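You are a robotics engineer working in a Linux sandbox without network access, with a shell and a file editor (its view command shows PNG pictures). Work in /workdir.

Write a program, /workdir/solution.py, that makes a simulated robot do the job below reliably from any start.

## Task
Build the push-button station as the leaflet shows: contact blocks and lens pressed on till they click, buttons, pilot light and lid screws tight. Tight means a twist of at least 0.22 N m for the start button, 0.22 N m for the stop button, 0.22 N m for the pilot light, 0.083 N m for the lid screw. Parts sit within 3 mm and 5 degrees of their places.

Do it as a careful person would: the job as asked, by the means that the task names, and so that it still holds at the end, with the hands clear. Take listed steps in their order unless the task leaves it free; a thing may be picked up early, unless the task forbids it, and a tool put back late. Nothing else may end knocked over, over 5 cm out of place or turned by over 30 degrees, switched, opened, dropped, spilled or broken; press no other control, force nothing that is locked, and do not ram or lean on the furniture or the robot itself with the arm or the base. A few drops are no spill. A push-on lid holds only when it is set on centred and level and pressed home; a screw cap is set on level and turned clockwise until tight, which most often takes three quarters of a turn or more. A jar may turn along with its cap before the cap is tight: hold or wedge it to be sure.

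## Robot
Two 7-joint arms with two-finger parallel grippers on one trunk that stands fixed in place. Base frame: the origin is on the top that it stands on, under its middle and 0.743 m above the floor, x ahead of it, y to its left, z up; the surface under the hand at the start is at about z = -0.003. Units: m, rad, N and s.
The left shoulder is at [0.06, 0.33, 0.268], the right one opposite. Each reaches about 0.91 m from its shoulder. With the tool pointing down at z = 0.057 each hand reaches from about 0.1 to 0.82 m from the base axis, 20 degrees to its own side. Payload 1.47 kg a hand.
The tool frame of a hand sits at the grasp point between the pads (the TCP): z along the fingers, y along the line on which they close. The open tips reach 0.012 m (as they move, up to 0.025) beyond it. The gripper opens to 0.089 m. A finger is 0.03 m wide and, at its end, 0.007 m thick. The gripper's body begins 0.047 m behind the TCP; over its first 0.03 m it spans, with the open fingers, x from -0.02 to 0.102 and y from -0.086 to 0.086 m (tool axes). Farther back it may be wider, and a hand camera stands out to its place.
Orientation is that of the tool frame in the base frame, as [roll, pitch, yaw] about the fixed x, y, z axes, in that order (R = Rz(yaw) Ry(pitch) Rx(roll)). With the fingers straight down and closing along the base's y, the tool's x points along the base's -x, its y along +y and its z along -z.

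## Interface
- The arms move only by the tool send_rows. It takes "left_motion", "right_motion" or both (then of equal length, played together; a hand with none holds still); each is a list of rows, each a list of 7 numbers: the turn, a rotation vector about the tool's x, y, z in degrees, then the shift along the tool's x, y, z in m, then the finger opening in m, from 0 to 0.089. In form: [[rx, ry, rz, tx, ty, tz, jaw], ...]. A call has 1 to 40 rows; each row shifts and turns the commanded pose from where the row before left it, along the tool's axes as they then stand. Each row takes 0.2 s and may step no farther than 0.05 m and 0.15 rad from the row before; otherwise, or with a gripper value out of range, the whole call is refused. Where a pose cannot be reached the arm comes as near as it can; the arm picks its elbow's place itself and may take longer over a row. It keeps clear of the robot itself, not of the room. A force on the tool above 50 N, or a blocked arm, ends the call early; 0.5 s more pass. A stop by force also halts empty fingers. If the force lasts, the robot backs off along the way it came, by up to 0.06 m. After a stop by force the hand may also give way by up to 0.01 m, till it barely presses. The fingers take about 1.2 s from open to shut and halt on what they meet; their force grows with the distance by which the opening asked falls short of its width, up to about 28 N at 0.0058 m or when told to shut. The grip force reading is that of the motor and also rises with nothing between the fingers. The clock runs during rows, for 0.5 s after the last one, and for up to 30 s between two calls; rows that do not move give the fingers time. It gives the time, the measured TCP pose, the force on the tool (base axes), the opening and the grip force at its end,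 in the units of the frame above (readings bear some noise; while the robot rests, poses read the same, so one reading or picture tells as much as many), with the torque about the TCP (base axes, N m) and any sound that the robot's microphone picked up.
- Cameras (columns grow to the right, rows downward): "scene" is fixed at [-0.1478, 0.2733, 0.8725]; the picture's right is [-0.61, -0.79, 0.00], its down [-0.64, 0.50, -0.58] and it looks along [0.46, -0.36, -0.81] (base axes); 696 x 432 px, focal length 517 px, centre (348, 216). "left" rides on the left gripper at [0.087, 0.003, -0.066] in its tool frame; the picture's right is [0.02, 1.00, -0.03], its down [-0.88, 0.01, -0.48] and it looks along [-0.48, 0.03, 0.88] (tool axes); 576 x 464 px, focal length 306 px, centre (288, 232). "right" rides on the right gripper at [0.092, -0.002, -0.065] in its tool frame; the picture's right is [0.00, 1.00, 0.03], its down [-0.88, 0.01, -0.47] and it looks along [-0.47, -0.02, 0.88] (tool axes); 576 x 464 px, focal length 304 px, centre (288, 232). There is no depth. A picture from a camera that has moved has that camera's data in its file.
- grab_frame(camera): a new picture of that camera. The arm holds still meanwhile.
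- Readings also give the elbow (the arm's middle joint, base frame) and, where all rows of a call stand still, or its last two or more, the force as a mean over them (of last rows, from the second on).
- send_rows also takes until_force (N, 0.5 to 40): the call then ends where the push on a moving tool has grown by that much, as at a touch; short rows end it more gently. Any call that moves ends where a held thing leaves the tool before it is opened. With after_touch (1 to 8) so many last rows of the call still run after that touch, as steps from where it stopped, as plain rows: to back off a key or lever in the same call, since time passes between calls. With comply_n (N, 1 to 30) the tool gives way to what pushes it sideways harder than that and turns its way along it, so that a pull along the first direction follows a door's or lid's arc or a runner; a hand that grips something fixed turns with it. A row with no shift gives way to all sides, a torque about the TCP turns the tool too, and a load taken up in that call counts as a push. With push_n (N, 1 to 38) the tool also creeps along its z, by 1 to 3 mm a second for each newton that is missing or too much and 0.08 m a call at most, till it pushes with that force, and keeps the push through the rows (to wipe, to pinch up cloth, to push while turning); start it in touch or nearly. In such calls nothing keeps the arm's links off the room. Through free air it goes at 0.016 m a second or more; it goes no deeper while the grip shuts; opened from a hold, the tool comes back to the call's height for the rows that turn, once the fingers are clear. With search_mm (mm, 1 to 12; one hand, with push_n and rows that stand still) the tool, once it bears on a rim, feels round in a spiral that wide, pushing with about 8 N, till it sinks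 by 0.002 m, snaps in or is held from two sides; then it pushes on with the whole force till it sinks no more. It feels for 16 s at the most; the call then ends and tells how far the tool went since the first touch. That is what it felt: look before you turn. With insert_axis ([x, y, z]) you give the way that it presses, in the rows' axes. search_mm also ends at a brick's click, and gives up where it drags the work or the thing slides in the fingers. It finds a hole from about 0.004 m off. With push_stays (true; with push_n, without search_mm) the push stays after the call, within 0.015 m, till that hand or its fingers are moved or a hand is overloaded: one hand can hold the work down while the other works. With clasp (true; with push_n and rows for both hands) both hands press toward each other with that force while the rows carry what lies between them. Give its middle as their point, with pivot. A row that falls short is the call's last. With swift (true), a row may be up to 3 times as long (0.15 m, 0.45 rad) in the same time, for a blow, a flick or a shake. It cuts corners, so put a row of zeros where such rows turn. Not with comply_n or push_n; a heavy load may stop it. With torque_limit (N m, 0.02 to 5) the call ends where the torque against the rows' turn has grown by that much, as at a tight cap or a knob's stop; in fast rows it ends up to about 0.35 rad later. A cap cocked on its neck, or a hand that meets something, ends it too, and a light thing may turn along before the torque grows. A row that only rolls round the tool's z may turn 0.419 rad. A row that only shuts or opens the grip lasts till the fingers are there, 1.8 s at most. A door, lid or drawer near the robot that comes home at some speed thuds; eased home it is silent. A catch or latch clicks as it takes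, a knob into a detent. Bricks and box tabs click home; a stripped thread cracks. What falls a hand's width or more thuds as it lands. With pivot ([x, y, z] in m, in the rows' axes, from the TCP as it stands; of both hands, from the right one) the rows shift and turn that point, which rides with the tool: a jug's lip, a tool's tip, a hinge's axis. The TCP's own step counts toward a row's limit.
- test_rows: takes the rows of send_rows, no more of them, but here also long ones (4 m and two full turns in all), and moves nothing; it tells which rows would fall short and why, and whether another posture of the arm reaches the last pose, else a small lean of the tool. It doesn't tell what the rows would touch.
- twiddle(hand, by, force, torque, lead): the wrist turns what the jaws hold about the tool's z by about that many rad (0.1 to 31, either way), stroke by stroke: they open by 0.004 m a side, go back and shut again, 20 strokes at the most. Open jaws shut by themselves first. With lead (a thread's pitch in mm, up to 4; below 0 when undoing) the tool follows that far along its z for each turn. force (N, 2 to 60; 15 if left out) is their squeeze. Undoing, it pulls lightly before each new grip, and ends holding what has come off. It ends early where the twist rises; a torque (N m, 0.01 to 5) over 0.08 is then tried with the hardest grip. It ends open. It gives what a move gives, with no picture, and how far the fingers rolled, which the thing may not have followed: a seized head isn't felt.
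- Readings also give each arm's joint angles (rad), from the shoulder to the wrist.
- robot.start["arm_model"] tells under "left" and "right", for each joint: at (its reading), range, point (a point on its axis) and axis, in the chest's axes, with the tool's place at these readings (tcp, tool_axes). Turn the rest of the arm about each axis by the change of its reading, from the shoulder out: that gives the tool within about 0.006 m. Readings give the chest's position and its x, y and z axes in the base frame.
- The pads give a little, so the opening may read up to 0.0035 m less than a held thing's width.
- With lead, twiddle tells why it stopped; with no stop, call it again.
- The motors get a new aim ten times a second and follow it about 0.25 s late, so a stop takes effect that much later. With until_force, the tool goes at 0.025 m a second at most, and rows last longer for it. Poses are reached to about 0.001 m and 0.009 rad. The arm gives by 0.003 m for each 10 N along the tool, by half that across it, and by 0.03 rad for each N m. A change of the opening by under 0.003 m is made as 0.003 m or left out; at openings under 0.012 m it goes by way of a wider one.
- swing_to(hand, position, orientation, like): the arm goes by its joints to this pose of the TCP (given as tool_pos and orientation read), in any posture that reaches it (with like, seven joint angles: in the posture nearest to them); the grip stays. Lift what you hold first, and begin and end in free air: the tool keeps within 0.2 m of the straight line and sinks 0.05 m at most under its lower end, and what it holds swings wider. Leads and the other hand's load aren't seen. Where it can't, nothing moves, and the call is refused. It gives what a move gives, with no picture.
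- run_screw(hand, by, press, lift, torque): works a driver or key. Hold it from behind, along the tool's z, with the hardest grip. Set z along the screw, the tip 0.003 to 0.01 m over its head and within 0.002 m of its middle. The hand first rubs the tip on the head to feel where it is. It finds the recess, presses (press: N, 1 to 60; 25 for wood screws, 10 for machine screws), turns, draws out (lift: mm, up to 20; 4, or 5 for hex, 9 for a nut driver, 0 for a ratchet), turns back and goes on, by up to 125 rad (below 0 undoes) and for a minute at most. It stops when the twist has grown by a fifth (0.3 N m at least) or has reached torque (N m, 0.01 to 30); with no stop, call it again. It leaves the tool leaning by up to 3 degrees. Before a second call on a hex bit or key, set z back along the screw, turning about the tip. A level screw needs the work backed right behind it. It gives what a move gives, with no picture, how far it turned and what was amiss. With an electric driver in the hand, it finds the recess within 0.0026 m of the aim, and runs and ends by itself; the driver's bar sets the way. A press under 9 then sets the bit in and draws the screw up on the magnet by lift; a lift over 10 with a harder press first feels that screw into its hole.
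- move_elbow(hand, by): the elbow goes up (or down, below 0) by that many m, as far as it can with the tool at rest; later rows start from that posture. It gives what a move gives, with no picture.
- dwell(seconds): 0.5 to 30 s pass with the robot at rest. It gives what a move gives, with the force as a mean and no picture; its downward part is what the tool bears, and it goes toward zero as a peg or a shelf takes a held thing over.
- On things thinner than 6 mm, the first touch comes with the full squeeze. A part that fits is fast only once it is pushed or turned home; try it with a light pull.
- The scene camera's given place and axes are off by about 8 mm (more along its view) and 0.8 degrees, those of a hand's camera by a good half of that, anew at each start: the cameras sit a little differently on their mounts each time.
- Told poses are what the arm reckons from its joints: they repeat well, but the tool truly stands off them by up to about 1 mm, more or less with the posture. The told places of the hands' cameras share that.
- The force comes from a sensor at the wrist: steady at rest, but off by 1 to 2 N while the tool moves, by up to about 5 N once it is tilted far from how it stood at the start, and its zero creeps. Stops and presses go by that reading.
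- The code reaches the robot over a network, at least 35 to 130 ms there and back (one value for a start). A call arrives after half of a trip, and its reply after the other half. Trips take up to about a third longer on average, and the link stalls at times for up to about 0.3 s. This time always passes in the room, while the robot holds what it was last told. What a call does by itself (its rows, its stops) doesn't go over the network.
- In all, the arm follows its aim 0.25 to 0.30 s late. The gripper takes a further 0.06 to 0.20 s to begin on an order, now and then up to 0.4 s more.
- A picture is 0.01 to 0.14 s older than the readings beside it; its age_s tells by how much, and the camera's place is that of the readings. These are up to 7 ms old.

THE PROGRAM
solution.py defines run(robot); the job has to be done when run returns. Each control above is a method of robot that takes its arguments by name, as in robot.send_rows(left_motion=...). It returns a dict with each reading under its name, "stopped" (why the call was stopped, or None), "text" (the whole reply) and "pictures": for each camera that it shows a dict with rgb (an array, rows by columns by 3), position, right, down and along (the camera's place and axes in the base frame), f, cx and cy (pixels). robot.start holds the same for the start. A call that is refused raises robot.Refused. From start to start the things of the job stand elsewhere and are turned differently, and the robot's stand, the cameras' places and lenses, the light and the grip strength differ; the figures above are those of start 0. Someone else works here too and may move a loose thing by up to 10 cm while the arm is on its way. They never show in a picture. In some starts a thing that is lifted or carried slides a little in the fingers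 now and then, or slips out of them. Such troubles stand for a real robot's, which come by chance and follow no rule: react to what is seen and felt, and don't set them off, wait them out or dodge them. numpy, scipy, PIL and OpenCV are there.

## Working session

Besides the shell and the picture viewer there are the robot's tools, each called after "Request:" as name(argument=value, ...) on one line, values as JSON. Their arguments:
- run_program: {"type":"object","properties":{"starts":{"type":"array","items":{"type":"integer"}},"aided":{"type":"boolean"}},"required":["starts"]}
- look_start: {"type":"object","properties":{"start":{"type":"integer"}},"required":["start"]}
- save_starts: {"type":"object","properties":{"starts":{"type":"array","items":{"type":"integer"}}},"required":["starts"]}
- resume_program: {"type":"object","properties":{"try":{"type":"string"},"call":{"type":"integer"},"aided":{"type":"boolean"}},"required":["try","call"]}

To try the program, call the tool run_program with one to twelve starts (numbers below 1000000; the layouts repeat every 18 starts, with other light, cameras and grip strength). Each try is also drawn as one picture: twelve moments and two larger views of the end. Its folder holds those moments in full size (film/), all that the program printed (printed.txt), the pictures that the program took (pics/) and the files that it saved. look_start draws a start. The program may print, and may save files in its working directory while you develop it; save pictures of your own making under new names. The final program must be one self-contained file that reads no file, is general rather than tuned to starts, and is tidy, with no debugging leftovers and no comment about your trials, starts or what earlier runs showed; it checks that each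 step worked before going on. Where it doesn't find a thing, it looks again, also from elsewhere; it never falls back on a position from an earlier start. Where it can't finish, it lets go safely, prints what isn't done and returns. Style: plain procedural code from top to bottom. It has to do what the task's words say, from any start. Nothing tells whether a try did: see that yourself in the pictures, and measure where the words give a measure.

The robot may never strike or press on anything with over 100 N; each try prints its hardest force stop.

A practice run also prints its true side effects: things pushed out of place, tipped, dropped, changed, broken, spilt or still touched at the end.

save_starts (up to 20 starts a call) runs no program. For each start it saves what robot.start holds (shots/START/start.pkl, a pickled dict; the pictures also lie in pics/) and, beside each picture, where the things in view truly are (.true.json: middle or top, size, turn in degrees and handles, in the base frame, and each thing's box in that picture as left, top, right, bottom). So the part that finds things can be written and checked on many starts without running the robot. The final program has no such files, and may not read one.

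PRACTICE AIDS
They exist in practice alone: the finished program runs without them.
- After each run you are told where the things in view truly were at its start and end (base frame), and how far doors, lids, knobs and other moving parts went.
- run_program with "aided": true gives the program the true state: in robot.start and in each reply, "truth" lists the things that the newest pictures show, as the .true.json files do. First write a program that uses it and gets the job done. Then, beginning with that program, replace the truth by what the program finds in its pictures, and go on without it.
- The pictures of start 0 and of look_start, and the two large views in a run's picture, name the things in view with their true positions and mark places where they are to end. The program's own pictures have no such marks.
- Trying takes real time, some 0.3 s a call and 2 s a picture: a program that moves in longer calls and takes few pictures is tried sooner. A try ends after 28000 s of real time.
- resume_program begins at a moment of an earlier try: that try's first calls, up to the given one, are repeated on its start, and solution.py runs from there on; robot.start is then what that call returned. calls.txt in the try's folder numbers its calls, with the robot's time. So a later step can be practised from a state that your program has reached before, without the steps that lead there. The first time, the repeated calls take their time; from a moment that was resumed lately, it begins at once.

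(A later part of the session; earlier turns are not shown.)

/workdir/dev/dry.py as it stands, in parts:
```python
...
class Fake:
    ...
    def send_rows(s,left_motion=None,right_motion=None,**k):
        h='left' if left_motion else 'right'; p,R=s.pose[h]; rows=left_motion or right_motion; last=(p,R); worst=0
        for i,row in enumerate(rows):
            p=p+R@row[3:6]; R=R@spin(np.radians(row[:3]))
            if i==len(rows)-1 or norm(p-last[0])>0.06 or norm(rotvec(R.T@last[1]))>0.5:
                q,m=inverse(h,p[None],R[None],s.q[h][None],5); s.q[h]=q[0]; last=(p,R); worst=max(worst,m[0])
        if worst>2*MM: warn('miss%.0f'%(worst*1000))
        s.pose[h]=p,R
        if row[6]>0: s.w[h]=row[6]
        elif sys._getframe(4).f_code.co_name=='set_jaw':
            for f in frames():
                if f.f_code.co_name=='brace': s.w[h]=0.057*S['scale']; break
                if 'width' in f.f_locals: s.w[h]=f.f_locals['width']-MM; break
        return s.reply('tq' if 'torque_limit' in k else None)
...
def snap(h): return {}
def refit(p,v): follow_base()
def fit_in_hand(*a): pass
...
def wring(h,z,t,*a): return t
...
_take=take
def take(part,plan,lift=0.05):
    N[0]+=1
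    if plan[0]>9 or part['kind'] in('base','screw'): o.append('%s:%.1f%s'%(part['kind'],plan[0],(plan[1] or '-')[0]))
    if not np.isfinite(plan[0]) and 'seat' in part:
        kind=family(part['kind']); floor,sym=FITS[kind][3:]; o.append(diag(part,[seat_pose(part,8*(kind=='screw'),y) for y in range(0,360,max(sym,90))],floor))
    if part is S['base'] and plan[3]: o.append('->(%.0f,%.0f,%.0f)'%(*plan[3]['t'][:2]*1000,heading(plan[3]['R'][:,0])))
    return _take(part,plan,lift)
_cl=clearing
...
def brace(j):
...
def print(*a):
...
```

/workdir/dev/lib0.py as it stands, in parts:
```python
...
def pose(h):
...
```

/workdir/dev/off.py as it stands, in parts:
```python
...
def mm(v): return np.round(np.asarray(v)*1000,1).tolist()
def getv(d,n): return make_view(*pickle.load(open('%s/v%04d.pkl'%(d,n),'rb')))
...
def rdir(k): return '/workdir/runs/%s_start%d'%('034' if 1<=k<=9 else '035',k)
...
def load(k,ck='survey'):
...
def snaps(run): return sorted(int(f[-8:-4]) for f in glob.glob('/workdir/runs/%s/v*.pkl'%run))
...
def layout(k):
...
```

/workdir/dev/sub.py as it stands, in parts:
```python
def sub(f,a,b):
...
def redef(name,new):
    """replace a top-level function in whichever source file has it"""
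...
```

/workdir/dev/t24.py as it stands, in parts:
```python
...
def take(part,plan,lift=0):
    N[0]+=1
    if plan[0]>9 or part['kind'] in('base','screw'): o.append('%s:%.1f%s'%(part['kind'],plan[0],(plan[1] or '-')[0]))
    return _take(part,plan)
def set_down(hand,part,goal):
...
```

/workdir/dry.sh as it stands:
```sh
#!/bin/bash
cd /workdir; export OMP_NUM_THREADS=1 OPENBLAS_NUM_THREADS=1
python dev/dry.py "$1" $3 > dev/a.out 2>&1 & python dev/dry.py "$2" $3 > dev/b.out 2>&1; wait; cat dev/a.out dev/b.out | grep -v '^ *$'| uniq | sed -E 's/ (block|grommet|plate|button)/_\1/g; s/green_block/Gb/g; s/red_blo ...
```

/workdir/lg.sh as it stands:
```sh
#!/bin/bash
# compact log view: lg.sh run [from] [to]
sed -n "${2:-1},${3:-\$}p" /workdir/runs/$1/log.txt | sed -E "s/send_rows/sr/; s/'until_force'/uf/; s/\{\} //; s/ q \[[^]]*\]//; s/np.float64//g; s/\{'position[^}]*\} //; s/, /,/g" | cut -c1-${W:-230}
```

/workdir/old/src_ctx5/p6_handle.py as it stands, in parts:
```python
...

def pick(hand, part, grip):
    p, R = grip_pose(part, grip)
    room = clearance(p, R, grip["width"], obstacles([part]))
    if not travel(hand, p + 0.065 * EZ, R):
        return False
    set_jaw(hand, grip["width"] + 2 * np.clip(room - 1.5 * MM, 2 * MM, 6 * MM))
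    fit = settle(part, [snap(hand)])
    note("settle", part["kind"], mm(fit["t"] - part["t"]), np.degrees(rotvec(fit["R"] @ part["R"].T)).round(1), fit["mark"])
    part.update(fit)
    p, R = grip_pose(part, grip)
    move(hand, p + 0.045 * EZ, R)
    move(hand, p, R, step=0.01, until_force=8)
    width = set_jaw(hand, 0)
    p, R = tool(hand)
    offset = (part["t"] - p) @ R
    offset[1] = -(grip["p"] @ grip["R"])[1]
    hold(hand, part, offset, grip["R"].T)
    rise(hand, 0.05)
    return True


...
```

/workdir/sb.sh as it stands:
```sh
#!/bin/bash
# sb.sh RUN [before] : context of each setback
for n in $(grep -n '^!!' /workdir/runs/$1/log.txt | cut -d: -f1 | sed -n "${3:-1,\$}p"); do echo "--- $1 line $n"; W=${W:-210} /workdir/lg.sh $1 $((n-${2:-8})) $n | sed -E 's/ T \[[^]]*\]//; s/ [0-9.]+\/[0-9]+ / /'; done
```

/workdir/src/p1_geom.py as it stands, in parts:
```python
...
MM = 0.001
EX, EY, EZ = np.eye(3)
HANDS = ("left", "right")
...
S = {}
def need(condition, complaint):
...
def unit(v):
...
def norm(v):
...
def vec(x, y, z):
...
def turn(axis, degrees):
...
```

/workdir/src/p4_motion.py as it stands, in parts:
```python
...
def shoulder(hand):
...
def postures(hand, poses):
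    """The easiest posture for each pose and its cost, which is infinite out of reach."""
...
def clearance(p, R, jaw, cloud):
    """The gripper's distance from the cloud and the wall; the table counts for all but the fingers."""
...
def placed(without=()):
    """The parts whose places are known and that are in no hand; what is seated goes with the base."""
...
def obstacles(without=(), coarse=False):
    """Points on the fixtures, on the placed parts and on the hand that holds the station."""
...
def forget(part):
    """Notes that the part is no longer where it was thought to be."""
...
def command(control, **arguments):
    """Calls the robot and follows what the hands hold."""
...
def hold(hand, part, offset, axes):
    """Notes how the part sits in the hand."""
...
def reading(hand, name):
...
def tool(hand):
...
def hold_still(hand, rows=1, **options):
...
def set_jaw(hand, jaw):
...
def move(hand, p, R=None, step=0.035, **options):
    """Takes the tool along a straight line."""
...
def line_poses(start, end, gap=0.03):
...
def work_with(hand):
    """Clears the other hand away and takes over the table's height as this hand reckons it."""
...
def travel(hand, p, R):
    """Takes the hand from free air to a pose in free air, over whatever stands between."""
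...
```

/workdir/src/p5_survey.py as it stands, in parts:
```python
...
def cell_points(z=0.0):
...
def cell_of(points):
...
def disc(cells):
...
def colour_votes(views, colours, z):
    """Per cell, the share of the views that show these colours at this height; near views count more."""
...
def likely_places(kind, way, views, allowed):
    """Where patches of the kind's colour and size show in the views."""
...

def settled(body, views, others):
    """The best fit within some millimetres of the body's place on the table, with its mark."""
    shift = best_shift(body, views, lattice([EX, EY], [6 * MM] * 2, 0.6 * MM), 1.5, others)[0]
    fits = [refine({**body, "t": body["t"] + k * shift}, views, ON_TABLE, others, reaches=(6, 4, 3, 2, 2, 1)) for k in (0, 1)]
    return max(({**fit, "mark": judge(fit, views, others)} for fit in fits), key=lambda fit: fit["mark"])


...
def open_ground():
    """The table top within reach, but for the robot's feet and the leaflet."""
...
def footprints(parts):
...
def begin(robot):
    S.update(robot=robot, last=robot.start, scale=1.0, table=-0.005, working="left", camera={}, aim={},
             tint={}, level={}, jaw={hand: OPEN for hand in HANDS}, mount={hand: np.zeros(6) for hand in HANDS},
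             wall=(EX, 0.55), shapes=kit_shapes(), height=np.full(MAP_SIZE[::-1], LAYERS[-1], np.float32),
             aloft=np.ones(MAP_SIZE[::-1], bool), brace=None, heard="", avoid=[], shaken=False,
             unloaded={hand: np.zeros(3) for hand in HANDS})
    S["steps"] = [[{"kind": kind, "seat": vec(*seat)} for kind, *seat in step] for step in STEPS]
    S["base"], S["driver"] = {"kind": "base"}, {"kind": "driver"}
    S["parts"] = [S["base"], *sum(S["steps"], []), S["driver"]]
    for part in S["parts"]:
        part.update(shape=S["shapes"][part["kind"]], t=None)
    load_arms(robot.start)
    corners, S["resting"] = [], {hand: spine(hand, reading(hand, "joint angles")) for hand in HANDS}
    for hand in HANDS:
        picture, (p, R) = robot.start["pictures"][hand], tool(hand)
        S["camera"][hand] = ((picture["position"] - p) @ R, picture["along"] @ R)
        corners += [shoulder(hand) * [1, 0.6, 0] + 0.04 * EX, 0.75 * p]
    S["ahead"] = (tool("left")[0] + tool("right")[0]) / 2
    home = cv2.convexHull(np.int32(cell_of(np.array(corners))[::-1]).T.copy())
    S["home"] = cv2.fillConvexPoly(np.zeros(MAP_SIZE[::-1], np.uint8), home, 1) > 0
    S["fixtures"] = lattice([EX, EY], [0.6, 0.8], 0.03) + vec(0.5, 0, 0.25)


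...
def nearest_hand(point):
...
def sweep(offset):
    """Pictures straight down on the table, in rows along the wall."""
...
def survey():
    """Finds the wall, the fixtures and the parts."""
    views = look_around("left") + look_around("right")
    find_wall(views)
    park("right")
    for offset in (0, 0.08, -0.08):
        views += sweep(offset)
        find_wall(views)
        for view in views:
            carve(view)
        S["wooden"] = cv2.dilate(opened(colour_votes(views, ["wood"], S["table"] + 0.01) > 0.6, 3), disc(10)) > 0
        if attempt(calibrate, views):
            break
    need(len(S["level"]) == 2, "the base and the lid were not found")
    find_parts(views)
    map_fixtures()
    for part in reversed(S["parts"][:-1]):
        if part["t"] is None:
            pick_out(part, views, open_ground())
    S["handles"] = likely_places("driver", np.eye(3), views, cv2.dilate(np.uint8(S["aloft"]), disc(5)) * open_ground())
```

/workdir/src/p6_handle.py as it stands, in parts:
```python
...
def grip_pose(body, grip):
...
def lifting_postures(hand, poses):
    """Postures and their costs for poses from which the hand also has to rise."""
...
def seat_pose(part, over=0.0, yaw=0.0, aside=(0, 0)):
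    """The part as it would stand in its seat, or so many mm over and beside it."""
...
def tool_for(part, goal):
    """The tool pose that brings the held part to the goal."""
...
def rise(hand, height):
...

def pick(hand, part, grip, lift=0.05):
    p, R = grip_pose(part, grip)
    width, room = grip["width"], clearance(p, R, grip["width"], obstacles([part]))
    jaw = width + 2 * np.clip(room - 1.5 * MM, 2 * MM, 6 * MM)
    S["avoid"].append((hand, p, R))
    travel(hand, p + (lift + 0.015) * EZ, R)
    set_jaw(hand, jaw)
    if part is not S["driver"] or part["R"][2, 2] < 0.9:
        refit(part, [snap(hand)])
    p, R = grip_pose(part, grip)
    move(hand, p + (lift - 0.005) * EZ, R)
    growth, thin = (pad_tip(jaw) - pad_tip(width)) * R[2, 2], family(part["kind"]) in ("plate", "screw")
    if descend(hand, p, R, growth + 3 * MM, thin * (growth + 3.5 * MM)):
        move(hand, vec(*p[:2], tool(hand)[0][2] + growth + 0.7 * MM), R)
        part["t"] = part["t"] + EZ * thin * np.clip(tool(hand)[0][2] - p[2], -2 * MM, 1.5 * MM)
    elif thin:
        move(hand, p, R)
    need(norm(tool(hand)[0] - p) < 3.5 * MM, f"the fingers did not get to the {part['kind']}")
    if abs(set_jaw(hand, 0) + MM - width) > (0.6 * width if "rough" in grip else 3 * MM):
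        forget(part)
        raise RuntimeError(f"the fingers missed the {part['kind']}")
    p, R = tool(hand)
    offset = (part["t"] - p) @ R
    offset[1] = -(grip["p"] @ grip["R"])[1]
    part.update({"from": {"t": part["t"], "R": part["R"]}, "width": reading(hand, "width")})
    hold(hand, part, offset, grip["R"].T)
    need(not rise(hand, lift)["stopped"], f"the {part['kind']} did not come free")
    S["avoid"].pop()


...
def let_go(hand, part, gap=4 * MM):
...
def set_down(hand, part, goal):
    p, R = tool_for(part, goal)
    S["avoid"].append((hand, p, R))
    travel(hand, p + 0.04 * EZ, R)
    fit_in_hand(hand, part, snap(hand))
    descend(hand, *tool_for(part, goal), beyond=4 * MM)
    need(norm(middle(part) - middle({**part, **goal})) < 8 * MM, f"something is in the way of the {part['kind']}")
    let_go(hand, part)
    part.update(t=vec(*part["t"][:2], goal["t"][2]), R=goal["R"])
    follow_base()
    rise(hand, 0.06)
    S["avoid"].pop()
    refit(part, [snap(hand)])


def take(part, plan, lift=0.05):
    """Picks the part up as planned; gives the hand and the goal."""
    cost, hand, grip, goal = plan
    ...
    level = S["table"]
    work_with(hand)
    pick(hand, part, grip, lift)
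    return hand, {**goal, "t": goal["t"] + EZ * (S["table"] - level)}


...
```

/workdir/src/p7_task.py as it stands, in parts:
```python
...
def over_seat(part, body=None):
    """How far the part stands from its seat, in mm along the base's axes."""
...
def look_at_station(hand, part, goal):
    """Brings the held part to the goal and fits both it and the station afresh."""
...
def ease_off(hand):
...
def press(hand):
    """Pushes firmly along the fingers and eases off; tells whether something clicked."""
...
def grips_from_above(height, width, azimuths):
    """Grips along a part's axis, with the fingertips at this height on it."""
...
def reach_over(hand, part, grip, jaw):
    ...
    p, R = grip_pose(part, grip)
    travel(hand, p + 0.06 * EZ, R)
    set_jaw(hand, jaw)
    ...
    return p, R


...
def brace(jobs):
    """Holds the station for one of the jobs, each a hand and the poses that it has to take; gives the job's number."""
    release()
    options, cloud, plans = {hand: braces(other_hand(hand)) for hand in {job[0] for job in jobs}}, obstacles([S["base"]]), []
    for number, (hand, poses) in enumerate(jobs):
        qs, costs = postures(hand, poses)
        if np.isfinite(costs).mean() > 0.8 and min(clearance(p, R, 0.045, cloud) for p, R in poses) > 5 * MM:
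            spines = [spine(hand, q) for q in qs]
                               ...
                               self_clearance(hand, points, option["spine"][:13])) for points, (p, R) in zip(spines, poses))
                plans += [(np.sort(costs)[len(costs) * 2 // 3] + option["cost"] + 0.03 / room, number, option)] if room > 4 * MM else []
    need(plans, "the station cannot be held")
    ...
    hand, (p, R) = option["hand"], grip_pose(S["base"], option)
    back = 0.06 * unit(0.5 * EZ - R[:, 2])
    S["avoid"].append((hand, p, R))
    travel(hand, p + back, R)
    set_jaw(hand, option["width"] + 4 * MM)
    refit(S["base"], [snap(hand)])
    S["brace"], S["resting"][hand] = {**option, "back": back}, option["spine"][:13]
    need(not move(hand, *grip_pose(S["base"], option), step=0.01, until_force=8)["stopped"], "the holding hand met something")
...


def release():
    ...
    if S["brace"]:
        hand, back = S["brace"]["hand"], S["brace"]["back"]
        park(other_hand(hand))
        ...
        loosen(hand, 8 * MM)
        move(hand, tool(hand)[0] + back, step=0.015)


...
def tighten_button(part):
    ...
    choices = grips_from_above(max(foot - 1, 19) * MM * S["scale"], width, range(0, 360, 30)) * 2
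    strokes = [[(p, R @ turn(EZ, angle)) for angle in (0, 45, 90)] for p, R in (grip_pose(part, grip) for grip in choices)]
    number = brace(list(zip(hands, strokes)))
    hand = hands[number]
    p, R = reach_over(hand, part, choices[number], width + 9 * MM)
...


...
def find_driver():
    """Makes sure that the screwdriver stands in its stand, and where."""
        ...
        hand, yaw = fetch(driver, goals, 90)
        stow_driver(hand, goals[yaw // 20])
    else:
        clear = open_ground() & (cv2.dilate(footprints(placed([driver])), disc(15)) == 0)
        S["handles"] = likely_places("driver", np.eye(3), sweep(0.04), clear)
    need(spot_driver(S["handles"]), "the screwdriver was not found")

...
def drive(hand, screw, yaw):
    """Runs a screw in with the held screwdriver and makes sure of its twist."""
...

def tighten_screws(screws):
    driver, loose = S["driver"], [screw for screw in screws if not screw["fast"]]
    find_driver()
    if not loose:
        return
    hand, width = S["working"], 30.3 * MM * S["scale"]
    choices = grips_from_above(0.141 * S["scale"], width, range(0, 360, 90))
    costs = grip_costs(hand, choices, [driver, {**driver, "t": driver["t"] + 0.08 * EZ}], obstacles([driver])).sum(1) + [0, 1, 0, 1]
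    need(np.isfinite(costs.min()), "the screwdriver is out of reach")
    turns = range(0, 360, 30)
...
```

```bash
cat /tmp/bash_jobs.1000/ec4de8857b7f/stdout | grep -v "did not get through" | cut -c1-450
```

```text
0 74s takes 28 calls 563 high 0 (338,-104,-98) base:0.7l ->(270,-10,-90) Wb:10.4l Br35 Bl25 Bl35 screw:3.2r screw:3.6r 
   BRACE right [[(24, 36)], (-92, 25, [-4, 114, -62]), (-95, 35, [-4, 125, -60]), (-98, 45, [-4, 149, -35]), (-100, 53, [7, 168, -6]), (-102, 68, [12, 78, -12]), (-103, 78, [-4, 26, -62]), (92, 25, [-4, -26, -113]), (95, 35, [-4, -13, -124]), (98, 45, [-4, 2, -108]), (100, 53, [-4, 35, -100])] 
   !the station cannot be held tighten_screws/brace/brace
   STOP
2 170s takes 33 calls 676 high 0 (236,-36,175) base:1.1l ->(250,-10,100) [clear Gb 1.3 12s] [clear Rb 4.0 10s] [clear Bb 1.7 13s] [clear white_grommet 4.1 22s] [clear red_plate 3.2 3s] Bl25 Br35 Br35 screw:7.7r screw:3.8l screw:2.9r 
   BRACE right [[(24, 36)], (-97, 25, [-4, -40, -114]), (-100, 35, [-4, -45, -109]), (-103, 45, [-4, -12, -115]), (-105, 53, [-4, 34, -124]), (97, 25, [-4, 115, -69]), (100, 35, [-4, 125, -67])] 
   !the station cannot be held tighten_screws/brace/brace
   STOP
4 103s takes 30 calls 613 high 0 (285,-188,9) base:3.2l ->(220,-110,-90) Gb:9.8l Rb:9.9l near146@pick/fetch/install:Bb base:1.2l ->(230,-10,-90) Br25 Bl25 Bl35 screw:3.6r [clear screw 6.1 3s] screw:6.1l screw:5.5r screw:3.1l 
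   BRACE right [[(24, 36)], (-89, 25, [-4, 110, -69]), (-92, 35, [-4, 123, -67]), (-95, 45, [-4, 148, -40]), (-97, 53, [7, 170, -10]), (-100, 68, [-1, 58, -23]), (89, 25, [-4, -41, -120]), (92, 35, [-4, -33, -119]), (95, 45, [-4, -21, -106]), (97, 53, [-4, 5, -116])] 
   !the station cannot be held tighten_screws/brace/brace
   STOP
6 83s takes 29 calls 580 high 1 (406,-63,141) base:0.6l ->(300,0,90) 
   FLY right [154.3, -443.4, 100.6] lean28 -> [189.3, -389.7, 100.6] lean28 p-4@9, | p-4@4, | p0@16,down | down view_from/close_ups/clearing/fetch/install:red_plate
   [clear red_plate 4.8 4s] [clear white_plate 5.9 4s] Bl25 Br25 Bl35 screw:6.3l screw:3.1r screw:5.5l 
   BRACE right [[(24, 36)], (-91, 25, [-4, -43, -112]), (-94, 35, [-4, -29, -114]), (-97, 45, [-4, -14, -115]), (-99, 53, [-4, 21, -118]), (91, 25, [-4, 101, -87]), (94, 35, [-4, 115, -73]), (97, 45, [-4, 140, -44]), (99, 53, [1, 157, -15]), (101, 68, [2, 70, -19]), (102, 78, [-4, 4, -91])] 
   !the station cannot be held tighten_screws/brace/brace
   STOP
8 162s takes 35 calls 732 high 0 (313,-190,-76) base:4.4l ->(250,130,-100) Gb:9.5l [clear Gb 1.0 15s] [clear Wb 1.9 13s] base:0.6r ->(300,0,-90) Br25 Bl25 Bl35 screw:6.8r screw:3.1l screw:4.3r Bl78
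10 123s takes 34 calls 721 high 2 (390,-99,-58) base:0.8l ->(340,-30,-90) Gb:9.3l Rb:9.8l Bb:9.5r white_grommet:9.6l Br25 Bl25 Br35 screw:4.2l screw:4.6r Bl68
12 135s takes 34 calls 743 high 3 (375,-304,150) base:1.0l ->(280,30,90) Rb:10.3l Rb:9.2r Bb:9.6l [clear green_plate 8.7 4s] [clear red_plate 5.3 5s] near140@pick/fetch/install:pilot_button near146@descend/pick/fetch/install:pilot_button near141@rise/pick/fetch/install:pilot_button Bl35 Br25 Br35 [clear screw 2.7 5s] screw:2.7l screw:4.1r screw:7.1r screw:3.4r miss7@brace/tighten_screws: Bl68
14 182s takes 34 calls 653 high 4 (282,-101,-81) Rb:10.3l 
   FLY left [283.5, -87.4, 107.8] lean0 -> [24.7, 218.3, 89.4] lean34 p-4@7,a-7@12,s-74@12, | p-4@9,s-65@15, | p-4@14,s-34@18, | s-35@17,down pick/fetch/install:Rb
   Rb:10.7l 
   FLY left [283.5, -87.4, 157.8] lean0 -> [24.7, 218.3, 89.4] lean34 p-4@7,s-73@12, | p-4@9,s-65@15, | p-4@14,s-34@18, | s-35@17,down pick/fetch/install:Rb
   [clear Rb 4.6 9s] base:0.7l ->(280,-20,-90) [clear white_plate 3.7 6s] Br25 Bl25 Bl35 screw:3.7l screw:8.1l screw:4.1r 
   BRACE right [[(24, 36)], (-96, 25, [-4, 117, -58]), (-99, 35, [-4, 128, -55]), (-102, 45, [-4, 153, -31]), (-103, 53, [10, 169, -3]), (-106, 68, [25, 99, -3]), (-107, 78, [-4, 30, -54]), (96, 25, [-4, -18, -118]), (99, 35, [-4, 0, -122]), (102, 45, [-4, 21, -108]), (103, 53, [-4, 65, -84])] 
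   !the station cannot be held tighten_screws/brace/brace
   STOP
16 107s takes 33 calls 686 high 3 (334,38,-85) Gb:10.3l Rb:10.2l white_plate:10.5r [clear stop_button 1.8 13s] Br25 Bl25 Br35 screw:6.5r screw:3.7r screw:6.1r screw:3.5r Bl78
1 126s takes 31 calls 680 high 2 (314,86,-81) [clear Gb 2.6 13s] Rb:9.6l [clear white_grommet 3.5 13s] stop_button:9.5r Br25 Bl35 Br35 screw:7.0r screw:4.5l screw:4.3l Bl78
3 106s takes 30 calls 604 high 2 (371,-86,35) base:0.7l ->(300,-20,-90) [clear Gb 4.1 9s] [clear Bb 2.5 11s] white_plate:10.1r Br25 Bl25 Bl35 screw:4.3l screw:5.7r screw:2.7r 
   FLY right [332.7, -118.1, 137.9] lean8 -> [-145.8, -50.6, 234.7] lean28 p-4@9,s-55@12, | p-4@9,s-55@12, | p-4@9,s-59@12, | s-73@11, view_from/find_driver/tighten_screws:
   FLY right [332.7, -118.1, 137.9] lean8 -> [-107.1, -91.7, 234.7] lean28 p-4@9,s-59@11, | p-4@9,s-60@11, | p-4@9,s-63@11, | s-53@10, view_from/find_driver/tighten_screws:
   driverviews0 
   !the screwdriver is out of reach tighten_screws
   FLY right [332.7, -118.1, 187.9] lean8 -> [-145.8, -50.6, 234.7] lean28 p-4@9,s-56@12, | p-4@9,s-56@12, | p-4@9,s-59@12, | s-73@11, view_from/find_driver/tighten_screws:
   FLY right [332.7, -118.1, 187.9] lean8 -> [-107.1, -91.7, 234.7] lean28 p-4@9,s-60@11, | p-4@9,s-60@11, | p-4@9,s-63@11, | s-53@10, view_from/find_driver/tighten_screws:
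   driverviews0 
   !the screwdriver is out of reach tighten_screws
   FLY right [332.7, -118.1, 237.9] lean8 -> [-145.8, -50.6, 234.7] lean28 p-4@9,s-55@13, | p-4@9,s-55@13, | p-4@9,s-59@12, | s-73@11, view_from/find_driver/tighten_screws:
   FLY right [332.7, -118.1, 237.9] lean8 -> [-107.1, -91.7, 234.7] lean28 p-4@9,s-58@11, | p-4@9,s-58@11, | p-4@9,s-63@11, | s-53@10, view_from/find_driver/tighten_screws:
   driverviews0 
   !the screwdriver is out of reach tighten_screws
   STOP
5 120s takes 32 calls 683 high 3 (289,-167,-102) base:1.2l ->(300,-50,-100) Rb:9.6r [clear Bb 1.4 14s] red_plate:10.9r Br25 Bl25 Bl35 screw:2.9r screw:4.8r Bl68
7 96s takes 30 calls 659 high 2 (274,199,168) base:2.3r ->(230,70,-90) Gb:9.3l [clear stop_button 1.7 11s] Br25 Br53 Br25 screw:3.5r screw:2.4r miss14@brace/tighten_screws: Bl68
9 58s takes 25 calls 485 high 2 (157,-123,-86) base:3.5r ->(200,-50,-90) near144@pick/fetch/install:white_grommet near144@descend/pick/fetch/install:white_grommet near145@rise/pick/fetch/install:white_grommet white_plate:10.6r 
   FLY left [204.1, -50, 156.5] lean0 -> [200, 88.6, 107.8] lean53 qb | qb | qb | qb brace/tighten_button:start_button
   FLY left [204.1, -50, 206.5] lean0 -> [200, 88.6, 107.8] lean53 qb | qb | qb | qb brace/tighten_button:start_button
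   Bl25 Bl25 
   FLY left [200, 63.3, 103.3] lean25 -> [200, 88.6, 107.8] lean53 qb | qb | qb | qb brace/tighten_button:start_button
   STOP
11 95s takes 31 calls 601 high 0 (443,-396,122) base:8.1r ->(180,-100,-100) Gb:9.3r Rb:9.8r Wb:9.4l Bb:10.5r base:2.3l ->(220,-60,-80) Br53 Bl35 Br53 screw:6.0r screw:6.9r screw:2.1r 
   !the screwdriver is out of reach tighten_screws
   STOP
13 185s takes 34 calls 708 high 1 (185,-55,-114) base:1.0l ->(270,20,-90) [clear Rb 1.3 15s] [clear Rb 1.0 14s] Rb:15.6l Rb:9.1l [clear Wb 1.8 8s] Bb:9.4l [clear lens 2.3 29s] Br25 Bl25 Bl35 screw:3.7l screw:5.6l screw:3.4r Bl78
15 115s takes 33 calls 688 high 2 (173,149,87) base:4.0l ->(240,100,90) [clear Bb 1.3 18s] Bb:9.1r Bl78 Br25 Br25 screw:3.7r screw:5.4l screw:2.7r Bl68
17 133s takes 33 calls 705 high 0 (410,94,-23) base:2.0l ->(320,80,-100) [clear white_grommet 2.4 11s] green_plate:9.0l [clear stop_button 0.6 18s] Br25 miss20@release/brace/tighten_button:pilot_button Bl25 Bl35 screw:3.8l [clear screw 2.1 7s] screw:2.1l screw:3.5l Bl68
```

```bash
cd /workdir
cat > dev/x.py <<'E'
exec(open('/workdir/dev/off.py').read())
out=pickle.load(open('dev/st/drivers.pkl','rb'))
for k in range(18):
    layout(k); d=rdir(k); N=pickle.load(open(d+'/ck_survey.pkl','rb'))['N']; run=d.split('/')[-1]
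    vs=[getv(d,n) for n in snaps(run) if n<=N]; cl=[getv(d,n) for n in snaps(run) if n>N]
    H=likely_places("driver", np.eye(3), vs, cv2.dilate(np.uint8(S["aloft"]), disc(5)) * open_ground())[:5]
    W=cv2.GaussianBlur(colour_votes(vs,['wood'],S['table']+.035),(0,0),4); B=cv2.GaussianBlur(colour_votes(vs,['black'],S['table']+.165),(0,0),3); Rd=cv2.GaussianBlur(colour_votes(vs,['red'],S['table']+.2),(0,0),3)
    print(k,[(mm(h[:2]),int(S['wooden'][cell_of(h)]),*[int(100*X[cell_of(h)]) for X in (W,B,Rd)]) for h in H])
E
python dev/x.py | sed 's/\.0//g'; grep -h -B6 "run_screw" runs/032_start0/log.txt | head -5| cut -c1-250;  tail -8 runs/031_start0/log.txt | cut -c1-250
```

```text
0 [([408, -556], 1, 92, 40, 97)]
1 [([356, -268], 0, 9, 94, 95), ([346, -474], 0, 0, 0, 0), ([464, 76], 0, 0, 2, 32)]
2 [([380, -536], 1, 98, 69, 98), ([136, -178], 0, 0, 9, 55), ([460, -726], 0, 1, 18, 0), ([152, -294], 0, 0, 7, 29)]
3 [([-70, -18], 0, 11, 9, 97), ([164, -630], 0, 0, 4, 83), ([20, 68], 0, 0, 14, 84), ([424, -430], 1, 41, 59, 98), ([80, -480], 0, 0, 1, 85)]
4 [([464, -486], 1, 98, 24, 83), ([472, -724], 0, 37, 0, 2), ([434, -420], 0, 15, 2, 6)]
5 [([378, -652], 1, 85, 26, 86)]
6 [([324, -434], 1, 94, 51, 95)]
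7 [([426, -340], 1, 99, 88, 86)]
8 [([414, -580], 0, 41, 75, 94), ([486, -196], 0, 0, 2, 54), ([412, -814], 0, 22, 0, 0)]
9 [([376, -564], 1, 84, 44, 97), ([482, -80], 0, 0, 8, 44), ([460, -254], 0, 0, 5, 21)]
10 [([398, -470], 1, 69, 63, 95), ([196, -132], 0, 0, 23, 25)]
11 [([760, -366], 1, 88, 84, 96), ([306, 70], 1, 85, 9, 11)]
12 [([360, -550], 0, 41, 28, 91)]
13 [([448, -322], 1, 99, 86, 98)]
14 [([382, -466], 1, 98, 69, 96)]
15 [([366, -342], 1, 95, 65, 98), ([30, -84], 0, 0, 0, 82), ([26, -228], 0, 0, 0, 79), ([144, -506], 0, 0, 1, 84), ([-66, -24], 0, 51, 27, 86)]
16 [([412, -346], 1, 96, 54, 97)]
17 [([414, -300], 1, 99, 95, 97)]
254 snap right 38
   # [0.4, 0.8, 158.9] 0.7252120259728073
   # station [0.3, 0.1, 0.2] [-0.   -0.   -0.12] 0.6910595206931794
255 351.7/41 send_rows r 2 {'until_force': 4} [343.2, -195.6, 225.7] F [-0.1, 0.3, -0.9] T [-0.04, -0.01, 0.0] w 0.0288 g 27.6 q [0.4, -0.5, 0.0, 2.5, 0.0, 1.1, 0.4]
256 snap right 42
249 347.0/44 send_rows r 7 {} [411.5, -555.9, 254.9] F [0.1, 0.7, -0.9] T [-0.11, 0.02, 0.0] w 0.0288 g 27.9 q [-0.6, -0.2, 0.0, 2.1, -0.0, 1.2, -0.7]
250 snap right 44
   # [-0.2, 0.1, 159.7]
251 349.3/49 swing_to r 0 {'position': [0.345, -0.192, 0.247]} [344.5, -191.8, 247.5] F [0.0, 0.6, -1.2] T [-0.09, 0.01, 0.01] w 0.0288 g 27.9 q [0.4, -0.5, 0.0, 2.5, 0.0, 1.2, 0.4]
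252 350.1/50 send_rows r 1 {} [344.4, -192.3, 240.0] F [0.3, 0.7, -1.3] T [-0.1, 0.05, 0.0] w 0.0288 g 28.0 q [0.4, -0.5, 0.0, 2.5, 0.0, 1.2, 0.4]
253 snap right 51
   # station [-1.0, -3.0, 0.0] [-0.   -0.    0.17] 0.6737423730707535
CHECKPOINT driver 253
```

```bash
cd /workdir && python - <<'E'
exec(open('dev/sub.py').read())
sub('p5','''    S["handles"] = likely_places("driver", np.eye(3), views, cv2.dilate(np.uint8(S["aloft"]), disc(5)) * open_ground())''','''    S["handles"] = handle_places(views)''')
sub('p5','''def settled(''','''def handle_places(views):
    """Where the screwdriver's colours show one over the other, above a wooden stand."""
    votes = sum(colour_votes(views, [colour], S["table"] + z) for colour, z in (("wood", 0.035), ("black", 0.165), ("red", 0.2)))
    votes = cv2.GaussianBlur(votes, (0, 0), 3) * open_ground()
    peaks = (votes == cv2.dilate(votes, disc(25))) & (votes > 0.8)
    return cell_points()[peaks][np.argsort(-votes[peaks])]


def settled(''')
sub('p6','''    if abs(set_jaw(hand, 0) + MM - width) > (0.6 * width if "rough" in grip else 3 * MM):
        forget(part)
        raise RuntimeError(f"the fingers missed the {part['kind']}")
    p, R = tool(hand)
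    offset = (part["t"] - p) @ R
    offset[1] = -(grip["p"] @ grip["R"])[1]
    part.update({"from": {"t": part["t"], "R": part["R"]}, "width": reading(hand, "width")})
    hold(hand, part, offset, grip["R"].T)
    need(not rise(hand, lift)["stopped"]''','''    grasp(hand, part, grip)
    need(not rise(hand, 0.05)["stopped"]''')
sub('p6','''def pick(hand, part, grip, lift=0.05):''','''def grasp(hand, part, grip):
    """Shuts the fingers on the part and notes how it sits between them."""
    if abs(set_jaw(hand, 0) + MM - grip["width"]) > (0.6 * grip["width"] if "rough" in grip else 3 * MM):
        forget(part)
        raise RuntimeError(f"the fingers missed the {part['kind']}")
    p, R = tool(hand)
    offset = (part["t"] - p) @ R
    offset[1] = -(grip["p"] @ grip["R"])[1]
    part.update({"from": {"t": part["t"], "R": part["R"]}, "width": reading(hand, "width")})
    hold(hand, part, offset, grip["R"].T)


def pick(hand, part, grip):''')
sub('p6','''    travel(hand, p + (lift + 0.015) * EZ, R)
    set_jaw(hand, jaw)
    if part is not S["driver"] or part["R"][2, 2] < 0.9:
        refit(part, [snap(hand)])
    p, R = grip_pose(part, grip)
    move(hand, p + (lift - 0.005) * EZ, R)
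''','''    travel(hand, p + 0.065 * EZ, R)
    set_jaw(hand, jaw)
    refit(part, [snap(hand)])
    p, R = grip_pose(part, grip)
    move(hand, p + 0.045 * EZ, R)
''')
sub('p6','def take(part, plan, lift=0.05):','def take(part, plan):')
sub('p6','pick(hand, part, grip, lift)','pick(hand, part, grip)')
sub('p7','''    back = 0.06 * unit(0.5 * EZ - R[:, 2])
''','')
sub('p7','travel(hand, p + back, R)','travel(hand, p + 0.06 * EZ, R)')
sub('p7','{**option, "back": back}, option','option, option')
sub('p7','''        hand, back = S["brace"]["hand"], S["brace"]["back"]''','''        hand = S["brace"]["hand"]''')
sub('p7','''        move(hand, tool(hand)[0] + back, step=0.015)''','''        rise(hand, 0.06)''')
sub('p7','''        clear = open_ground() & (cv2.dilate(footprints(placed([driver])), disc(15)) == 0)
        S["handles"] = likely_places("driver", np.eye(3), sweep(0.04), clear)
''','''        S["handles"] = handle_places(sweep(0.04))
''')
redef('stow_driver','''def over_stand(hand, goal, pose):
    """The tool's pose once it has drawn the screwdriver out of the stand; it leans if the arm is too short."""
    level = np.cross(goal["t"] - shoulder(hand), EZ)
    tip = goal["t"] + goal["R"][:, 2] * 0.082 * S["scale"]
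    poses = [(tip + turn(level, lean) @ (pose[0] - goal["t"]), turn(level, lean) @ pose[1]) for lean in range(8)]
    return poses[np.argmin(postures(hand, poses)[1] + 0.15 * np.arange(8))]


def take_driver():
    """Draws the screwdriver out of its stand, held from behind; gives the hand."""
    driver, hand = S["driver"], nearest_hand(S["driver"]["t"])
    work_with(hand)
    choices = grips_from_above(0.141 * S["scale"], 30.3 * MM * S["scale"], range(0, 360, 90))
    poses, cloud = [grip_pose(driver, grip) for grip in choices], obstacles([driver])
    costs = postures(hand, poses)[1] + [k % 2 if clearance(*pose, 0.06, cloud) > 5 * MM else np.inf for k, pose in enumerate(poses)]
    need(np.isfinite(costs.min()), "the screwdriver is out of reach")
    over = over_stand(hand, driver, poses[costs.argmin()])
    travel(hand, *over)
    set_jaw(hand, 0.06)
    move(hand, *line_poses(over, poses[costs.argmin()], 0.008)[0][-2:-1], poses[costs.argmin()][1], step=0.01, until_force=6)
    set_jaw(hand, 0.038)
    move(hand, *poses[costs.argmin()], step=2 * MM, until_force=4)
    need(norm(tool(hand)[0] - poses[costs.argmin()][0]) < 5 * MM, "the fingers did not get to the screwdriver")
    grasp(hand, driver, choices[costs.argmin()])
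    need(not move(hand, *over, step=0.012)["stopped"], "the screwdriver did not come free")
    return hand


def stow_driver(hand, goal):
    driver = S["driver"]
    travel(hand, *over_stand(hand, goal, tool_for(driver, goal)))
    fit_in_hand(hand, driver, snap(hand))
    p, R = tool_for(driver, goal)
    move(hand, *over_stand(hand, goal, (p, R)))
    move(hand, p - 3 * MM * EZ, R, step=5 * MM, until_force=6)
    need(norm(tool(hand)[0] - p) < 0.02, "the screwdriver did not go into its stand")
    let_go(hand, driver, 0.012)
    del driver["from"]
    move(hand, *over_stand(hand, goal, (p, R)), step=0.015)
''')
sub('p7','''    move(hand, *line_poses(over, poses[costs.argmin()], 0.008)[0][-2:-1], poses[costs.argmin()][1], step=0.01, until_force=6)
    set_jaw(hand, 0.038)
    move(hand, *poses[costs.argmin()], step=2 * MM, until_force=4)
''','''    move(hand, *poses[costs.argmin()], step=4 * MM, until_force=5)
''')
redef('drive','''def drive(hand, screw):
    """Runs a screw in with the held screwdriver and makes sure of its twist. A firm push keeps the station from turning."""
    driver, turns = S["driver"], range(0, 360, 30)
    driver["seat"] = screw["seat"] + 17.6 * EZ
    yaw = turns[postures(hand, [tool_for(driver, seat_pose(driver, 8, yaw)) for yaw in turns])[1].argmin()]
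    for _ in range(6):
        look_at_station(hand, driver, seat_pose(driver, 24, yaw))
        move(hand, *tool_for(driver, seat_pose(driver, 8.5, yaw)), step=0.01, until_force=5)
        hold_still(hand, 3)
        zero = reading(hand, "wrist_torque")[2]
        stopped = command("run_screw", hand=hand, by=40, press=18, lift=4, torque=0.06)["stopped"]
        if stopped and over_seat(driver)[2] < 1.5:
            hold_still(hand, 6, push_n=32)
            screw["fast"] = wring(hand, zero, 0.13, 0.005, 40) > 0.105
            ease_off(hand)
        rise(hand, 0.02)
        if screw["fast"]:
            return
    raise RuntimeError("a screw did not get tight")
''')
redef('tighten_screws','''def tighten_screws(screws):
    find_driver()
    if not all(screw["fast"] for screw in screws):
        hand = take_driver()
        for screw in screws:
            if not screw["fast"]:
                drive(hand, screw)
        stow_driver(hand, S["driver"]["from"])
''')
s=open('dev/dry.py').read().replace("def take(part,plan,lift=0.05)","def take(part,plan)").replace("_take(part,plan,lift)","_take(part,plan)"); open('dev/dry.py','w').write(s)
E
cat > dev/x.py <<'E'
exec(open('/workdir/dev/off.py').read())
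out=pickle.load(open('dev/st/drivers.pkl','rb'))
for k in range(18):
    layout(k); d=rdir(k); N=pickle.load(open(d+'/ck_survey.pkl','rb'))['N']; run=d.split('/')[-1]
    vs=[getv(d,n) for n in snaps(run) if n<=N]
    H=handle_places(vs); print(k,len(H),mm((H[0]-out[k]['t'])[:2]),end='; ')
    if k==3: out[k]={'t':vec(*H[0][:2],S['table']+.007),'R':np.eye(3)}
pickle.dump(out,open('dev/st/drivers.pkl','wb'))
E
python dev/x.py; ./dry.sh "range(0,18,2)" "range(1,18,2)" b | grep -v "did not get"
```

```text
0 20 [-2.1, 6.5]; 1 10 [13.9, 9.7]; 2 17 [5.5, 0.2]; 3 22 [494.0, -404.0]; 4 17 [2.3, 4.5]; 5 42 [2.8, 8.5]; 6 19 [0.0, 5.5]; 7 18 [10.0, 0.7]; 8 18 [4.5, 3.5]; 9 43 [6.9, 5.9]; 10 13 [3.7, -2.7]; 11 31 [5.9, 4.6]; 12 16 [4.3, 7.9]; 13 17 [6.0, 0.3]; 14 39 [3.0, 5.7]; 15 18 [5.5, 4.3]; 16 15 [0.6, 4.4]; 17 16 [6.5, 2.4]; Traceback (most recent call last):
  File "/workdir/dev/dry.py", line 131, in <module>
    restore(None,'/workdir/dev/st/btn_%d.gz'%k); S['robot']=Fake(); S['steps']=S['steps'][4:]; b=S['base']; o.append('(%.0f,%.0f,%.0f)'%(*b['t'][:2]*1000,heading(b['R'][:,0])))
    ~~~~~~~^^^^^^^^^^^^^^^^^^^^^^^^^^^^^^^^^^^^
  File "<string>", line 16, in restore
    binary_file = GzipFile(filename, gz_mode, compresslevel)
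    fileobj = self.myfileobj = builtins.open(filename, mode or 'rb')
                               ~~~~~~~~~~~~~^^^^^^^^^^^^^^^^^^^^^^^^
FileNotFoundError: [Errno 2] No such file or directory: '/workdir/dev/st/btn_0.gz'
Traceback (most recent call last):
  File "/workdir/dev/dry.py", line 131, in <module>
    restore(None,'/workdir/dev/st/btn_%d.gz'%k); S['robot']=Fake(); S['steps']=S['steps'][4:]; b=S['base']; o.append('(%.0f,%.0f,%.0f)'%(*b['t'][:2]*1000,heading(b['R'][:,0])))
    ~~~~~~~^^^^^^^^^^^^^^^^^^^^^^^^^^^^^^^^^^^^
  File "<string>", line 16, in restore
FileNotFoundError: [Errno 2] No such file or directory: '/workdir/dev/st/btn_1.gz'
```

```bash
cd /workdir && sed -i "s#restore(None,'/workdir/dev/st/btn_#restore(None,'/workdir/dev/st/ck_btn_#" dev/dry.py;  ./dry.sh "range(0,18,2)" "range(1,18,2)" b | grep -v "did not get"
```

```text
0 7s takes 2 calls 147 high 0 (338,-104,-98) (270,-10,-90) Br35 Bl25 Bl35 screw:3.2r screw:3.6r 
   !the fingers missed the driver tighten_screws/take_driver
   STOP
2 11s takes 3 calls 166 high 0 (236,-36,175) (250,-10,100) Bl25 Br35 Br35 screw:7.7r screw:3.8l screw:2.9r 
   !the fingers missed the driver tighten_screws/take_driver
   STOP
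4 15s takes 4 calls 192 high 0 (285,-188,9) (230,-10,-90) Br25 Bl25 Bl35 screw:3.6r [clear screw 6.1 3s] screw:6.1l screw:5.5r screw:3.1l 
   !the fingers missed the driver tighten_screws/take_driver
   STOP
6 13s takes 3 calls 168 high 0 (406,-63,141) (300,0,90) Bl25 Br25 Bl35 screw:6.3l screw:3.1r screw:5.5l 
   !the fingers missed the driver tighten_screws/take_driver
   STOP
8 9s takes 3 calls 165 high 0 (313,-190,-76) (300,0,-90) Br25 Bl25 Bl35 screw:6.8r screw:3.1l screw:4.3r 
   !the fingers missed the driver tighten_screws/take_driver
   STOP
10 10s takes 2 calls 150 high 0 (390,-99,-58) (340,-30,-90) Br25 Bl25 Br35 screw:4.2l screw:4.6r 
   !the fingers missed the driver tighten_screws/take_driver
   STOP
12 15s takes 4 calls 184 high 0 (375,-304,150) (280,30,90) Bl35 Br25 Br35 [clear screw 2.7 5s] screw:2.7l screw:4.1r screw:7.1r screw:3.4r 
   !the fingers missed the driver tighten_screws/take_driver
   STOP
14 11s takes 3 calls 161 high 0 (282,-101,-81) (280,-20,-90) Br25 Bl25 Bl35 screw:3.7l screw:8.1l screw:4.1r 
   !the fingers missed the driver tighten_screws/take_driver
   STOP
16 19s takes 4 calls 176 high 0 (334,38,-85) (334,38,-85) Br25 Bl25 Br35 screw:6.5r screw:3.7r screw:6.1r screw:3.5r 
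   !the fingers missed the driver tighten_screws/take_driver
   STOP
1 17s takes 3 calls 179 high 0 (314,86,-81) (314,86,-81) Br25 Bl35 Br35 screw:7.0r screw:4.5l screw:4.3l 
   !the fingers missed the driver tighten_screws/take_driver
   STOP
3 11s takes 3 calls 160 high 0 (371,-86,35) (300,-20,-90) Br25 Bl25 Bl35 screw:4.3l screw:5.7r screw:2.7r 
   !the fingers missed the driver tighten_screws/take_driver
   STOP
5 9s takes 2 calls 143 high 0 (289,-167,-102) (300,-50,-100) Br25 Bl25 Bl35 screw:2.9r screw:4.8r 
   !the fingers missed the driver tighten_screws/take_driver
   STOP
7 7s takes 2 calls 143 high 1 (274,199,168) (230,70,-90) Br25 Br53 Br25 screw:3.5r screw:2.4r 
   !the fingers missed the driver tighten_screws/take_driver
   STOP
9 29s takes 5 calls 191 high 0 (157,-123,-86) (200,-50,-90) Bl53 miss44@roll/run_down/tighten_button:start_button miss43@loosen/tighten_button:start_button 
   FLY right [204.1, 3, 145.4] lean0 -> [136.5, -763.4, 348.1] lean0 a-52@0,s-22@0, | a-52@0,s-22@0, | a-55@0,s-38@1, | a-52@0,s-32@1, release/brace/tighten_button:pilot_button
   miss2@brace/tighten_button:pilot_button Bl25 Bl35 screw:4.7l screw:2.2l [clear screw 4.7 3s] screw:4.7r screw:5.0r screw:2.4r 
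   !the fingers missed the driver tighten_screws/take_driver
   STOP
11 14s takes 3 calls 160 high 0 (443,-396,122) (220,-60,-80) Br53 Bl35 Br53 screw:6.0r screw:6.9r screw:2.1r 
   !the fingers missed the driver tighten_screws/take_driver
   miss13@back_off: 
   !the fingers missed the driver tighten_screws/take_driver
   STOP
13 13s takes 3 calls 165 high 0 (185,-55,-114) (270,20,-90) Br25 Bl25 Bl35 screw:3.7l screw:5.6l screw:3.4r 
   !the fingers missed the driver tighten_screws/take_driver
   STOP
15 10s takes 3 calls 165 high 0 (173,149,87) (240,100,90) Bl78 Br25 Br25 screw:3.7r screw:5.4l screw:2.7r 
   !the fingers missed the driver tighten_screws/take_driver
   STOP
17 17s takes 3 calls 173 high 0 (410,94,-23) (320,80,-100) Br25 Bl25 Bl35 screw:3.8l [clear screw 2.1 7s] screw:2.1l screw:3.5l 
   !the fingers missed the driver tighten_screws/take_driver
   STOP
```

```bash
cd /workdir && python - <<'E'
exec(open('dev/sub.py').read())
sub('p7','''    """Holds the station for one of the jobs, each a hand and the poses that it has to take; gives the job's number."""''','''    """Holds the station for one of the jobs, each a hand and the pose from which it turns; gives the job's number."""''')
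sub('p7','''    for number, (hand, poses) in enumerate(jobs):
        qs, costs = postures(hand, poses)
        if np.isfinite(costs).mean() > 0.8 and min(''','''    for number, (hand, (p, R)) in enumerate(jobs):
        poses = [(p, R @ turn(EZ, angle)) for angle in (0, 45, 90)]
        qs, costs = lifting_postures(hand, poses)
        if np.isfinite(costs).all() and np.ptp(qs, axis=0).max() < 2 and min(''')
sub('p7','np.sort(costs)[len(costs) * 2 // 3]','costs.max()')
sub('p7','''for hand in {job[0] for job in jobs}}''','''for hand in HANDS}''')
sub('p7','''    strokes = [[(p, R @ turn(EZ, angle)) for angle in (0, 45, 90)] for p, R in (grip_pose(part, grip) for grip in choices)]
    number = brace(list(zip(hands, strokes)))
''','''    number = brace([(hand, grip_pose(part, grip)) for hand, grip in zip(hands, choices)])
''')
s=open('dev/dry.py').read().replace("                if 'width' in f.f_locals:","                if f.f_code.co_name=='grasp': s.w[h]=f.f_locals['grip']['width']-MM; break\n                if 'width' in f.f_locals:"); open('dev/dry.py','w').write(s)
E
./dry.sh "range(0,18,2)" "range(1,18,2)" b | grep -v "did not get" | sed -E 's/screw:[0-9.]+[lr] ?//g; s/takes.*high//'
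```

```text
0 0s  0 (338,-104,-98) (270,-10,-90)
2 0s  0 (236,-36,175) (250,-10,100)
4 0s  0 (285,-188,9) (230,-10,-90)
6 0s  0 (406,-63,141) (300,0,90)
8 0s  0 (313,-190,-76) (300,0,-90)
10 0s  0 (390,-99,-58) (340,-30,-90)
12 0s  0 (375,-304,150) (280,30,90)
14 0s  0 (282,-101,-81) (280,-20,-90)
16 0s  0 (334,38,-85) (334,38,-85)
1 0s  0 (314,86,-81) (314,86,-81)
3 0s  0 (371,-86,35) (300,-20,-90)
5 0s  0 (289,-167,-102) (300,-50,-100)
7 0s  0 (274,199,168) (230,70,-90)
9 0s  0 (157,-123,-86) (200,-50,-90)
11 0s  0 (443,-396,122) (220,-60,-80)
13 0s  0 (185,-55,-114) (270,20,-90)
15 0s  0 (173,149,87) (240,100,90)
17 0s  0 (410,94,-23) (320,80,-100)
```

```bash
cd /workdir && sed -i "s/S\['steps'\]\[4:\]/S['steps'][-3:]/" dev/dry.py; ./dry.sh "range(0,18,2)" "range(1,18,2)" b | grep -v "did not get" | sed -E 's/screw:[0-9.]+[lr] ?//g; s/takes.*high//'; ./sb.sh 040_start13 12 1,2 | cut -c1-200;  ./sb.sh 040_start14 10 4 | cut -c1-200
```

```text
0 9s  2 (338,-104,-98) (270,-10,-90) Br35 Bl25 Bl35 
2 13s  0 (236,-36,175) (250,-10,100) Bl25 Br35 Br35 
4 15s  2 (285,-188,9) (230,-10,-90) Br25 Bl25 Bl35 [clear screw 6.1 2s] 
6 15s  2 (406,-63,141) (300,0,90) Bl25 Br25 Bl35 
8 22s  0 (313,-190,-76) (300,0,-90) Br25 Bl25 Bl35 
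10 11s  1 (390,-99,-58) (340,-30,-90) Br25 Bl25 Br35 
12 18s  2 (375,-304,150) (280,30,90) Bl35 Br25 Br35 [clear screw 2.7 5s] 
14 11s  0 (282,-101,-81) (280,-20,-90) Br25 Bl25 Bl35 
16 18s  0 (334,38,-85) (334,38,-85) Br25 Bl25 Br35 
1 19s  0 (314,86,-81) (314,86,-81) Br25 Bl35 Br35 
3 13s  2 (371,-86,35) (300,-20,-90) Br25 Bl25 Bl35 
5 8s  2 (289,-167,-102) (300,-50,-100) Br25 Bl25 Bl35 
7 19s  1 (274,199,168) (230,70,-90) Br25 Br53 Br25 
9 32s  0 (157,-123,-86) (200,-50,-90) Bl53 miss2@brace/tighten_button:pilot_button Bl25 Bl35 [clear screw 4.7 3s] 
11 28s  0 (443,-396,122) (220,-60,-80) Br53 Bl35 Br53 
13 15s  1 (185,-55,-114) (270,20,-90) Br25 Bl25 Bl35 
15 22s  0 (173,149,87) (240,100,90) Bl78 Br25 Br25 
17 19s  0 (410,94,-23) (320,80,-100) Br25 Bl25 Bl35 [clear screw 2.1 6s] 
--- 040_start13 line 258
174 snap right 391
175 swing_to r 0 [353.3,-41.4,105.5] F [0.3,0.2,0.0] w 0.0215 g 0.1
176 snap right 395
   # take lens 2.28 right [351.0,-43.2,-0.8] grip [6.4,6.4,34.9] w 23.2 lean 0 0 to [140.0,164.0,-8.5]
177 swing_to r 0 [357.5,-37.4,92.1] F [0.2,-0.3,0.4] w 0.0215 g 0.2
178 sr r 1 [357.5,-37.5,92.0] F [0.2,-0.1,0.5] w 0.0325 g 0.1
179 snap right 440
   # refit lens [0.0,0.2,0.0] 0.7 0.73
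180 sr r 1 [357.1,-36.6,71.8] F [0.5,0.4,0.3] w 0.0325 g 0.0
181 sr r 5 {uf: 7.0} [357.4,-36.3,30.2] F [0.2,-0.1,0.5] w 0.0325 g 0.1
182 sr r 4 {uf: 4.0} [357.1,-36.9,26.1] F [0.2,0.0,0.5] w 0.0325 g 0.1
183 sr r 1 [358.7,-35.5,30.8] F [-0.5,-1.0,9.1] w 0.0 g 22.3
!! Setback: the fingers missed the lens
--- 040_start13 line 269
183 sr r 1 [358.7,-35.5,30.8] F [-0.5,-1.0,9.1] w 0.0 g 22.3
!! Setback: the fingers missed the lens
CHECKPOINT 183
== install green plate cpu 98
184 sr r 1 [358.9,-35.3,31.7] F [0.8,0.0,2.3] w 0.0096 g 0.1
185 sr r 5 [357.7,-37.0,76.6] F [0.3,0.0,0.2] w 0.0099 g 0.2
   # plancpu 0.1
   # take green plate 3.91 right [356.3,-38.6,-6.7] grip [0.0,-7.4,23.4] w 49.4 lean 0 0 to 0
186 swing_to r 0 [356.4,-38.9,81.9] F [0.5,0.0,0.2] w 0.0099 g 0.2
187 sr r 1 [356.1,-38.2,81.7] F [0.5,0.1,0.2] w 0.0603 g 0.1
188 snap right 451
   # UNCONVINCING green plate 0.2
!! Setback: the green plate is not where it was
--- 040_start14 line 331
208 swing_to l 0 [287.3,-157.9,384.9] F [0.6,0.0,0.2] w 0.0486 g 27.6
209 sr l 8 [287.6,-158.2,119.7] F [0.2,-0.2,0.2] w 0.0486 g 27.5
210 snap left 458
   # inhand white plate [0.2,0.0,0.2] [0.0,-0.8,-0.0] 0.24
   # refit box [0.2,-0.3,0.2] 0.0 0.63
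211 sr l 1 [287.0,-157.6,102.9] F [0.2,0.1,0.0] w 0.0486 g 27.2
212 sr l 3 {uf: 7.0} [286.8,-157.3,81.2] F [0.6,-0.4,0.1] w 0.0486 g 27.4
213 sr l 8 {uf: 4.0} [286.9,-157.6,80.8] F [0.5,0.1,0.5] w 0.0486 g 27.2 stopped in row 5 (left hand): TOUCH
   # over white plate [0.1,-0.4,3.8] 
214 sr LOST stopped in row 3 (left hand): the held thing left the tool; the commanded pose is now the measured one None [([288.0,-159.1,85.2],0.0),([138.0,-762.6,348.0],0.055)]
!! Setback: the white plate slipped out of the fingers
```

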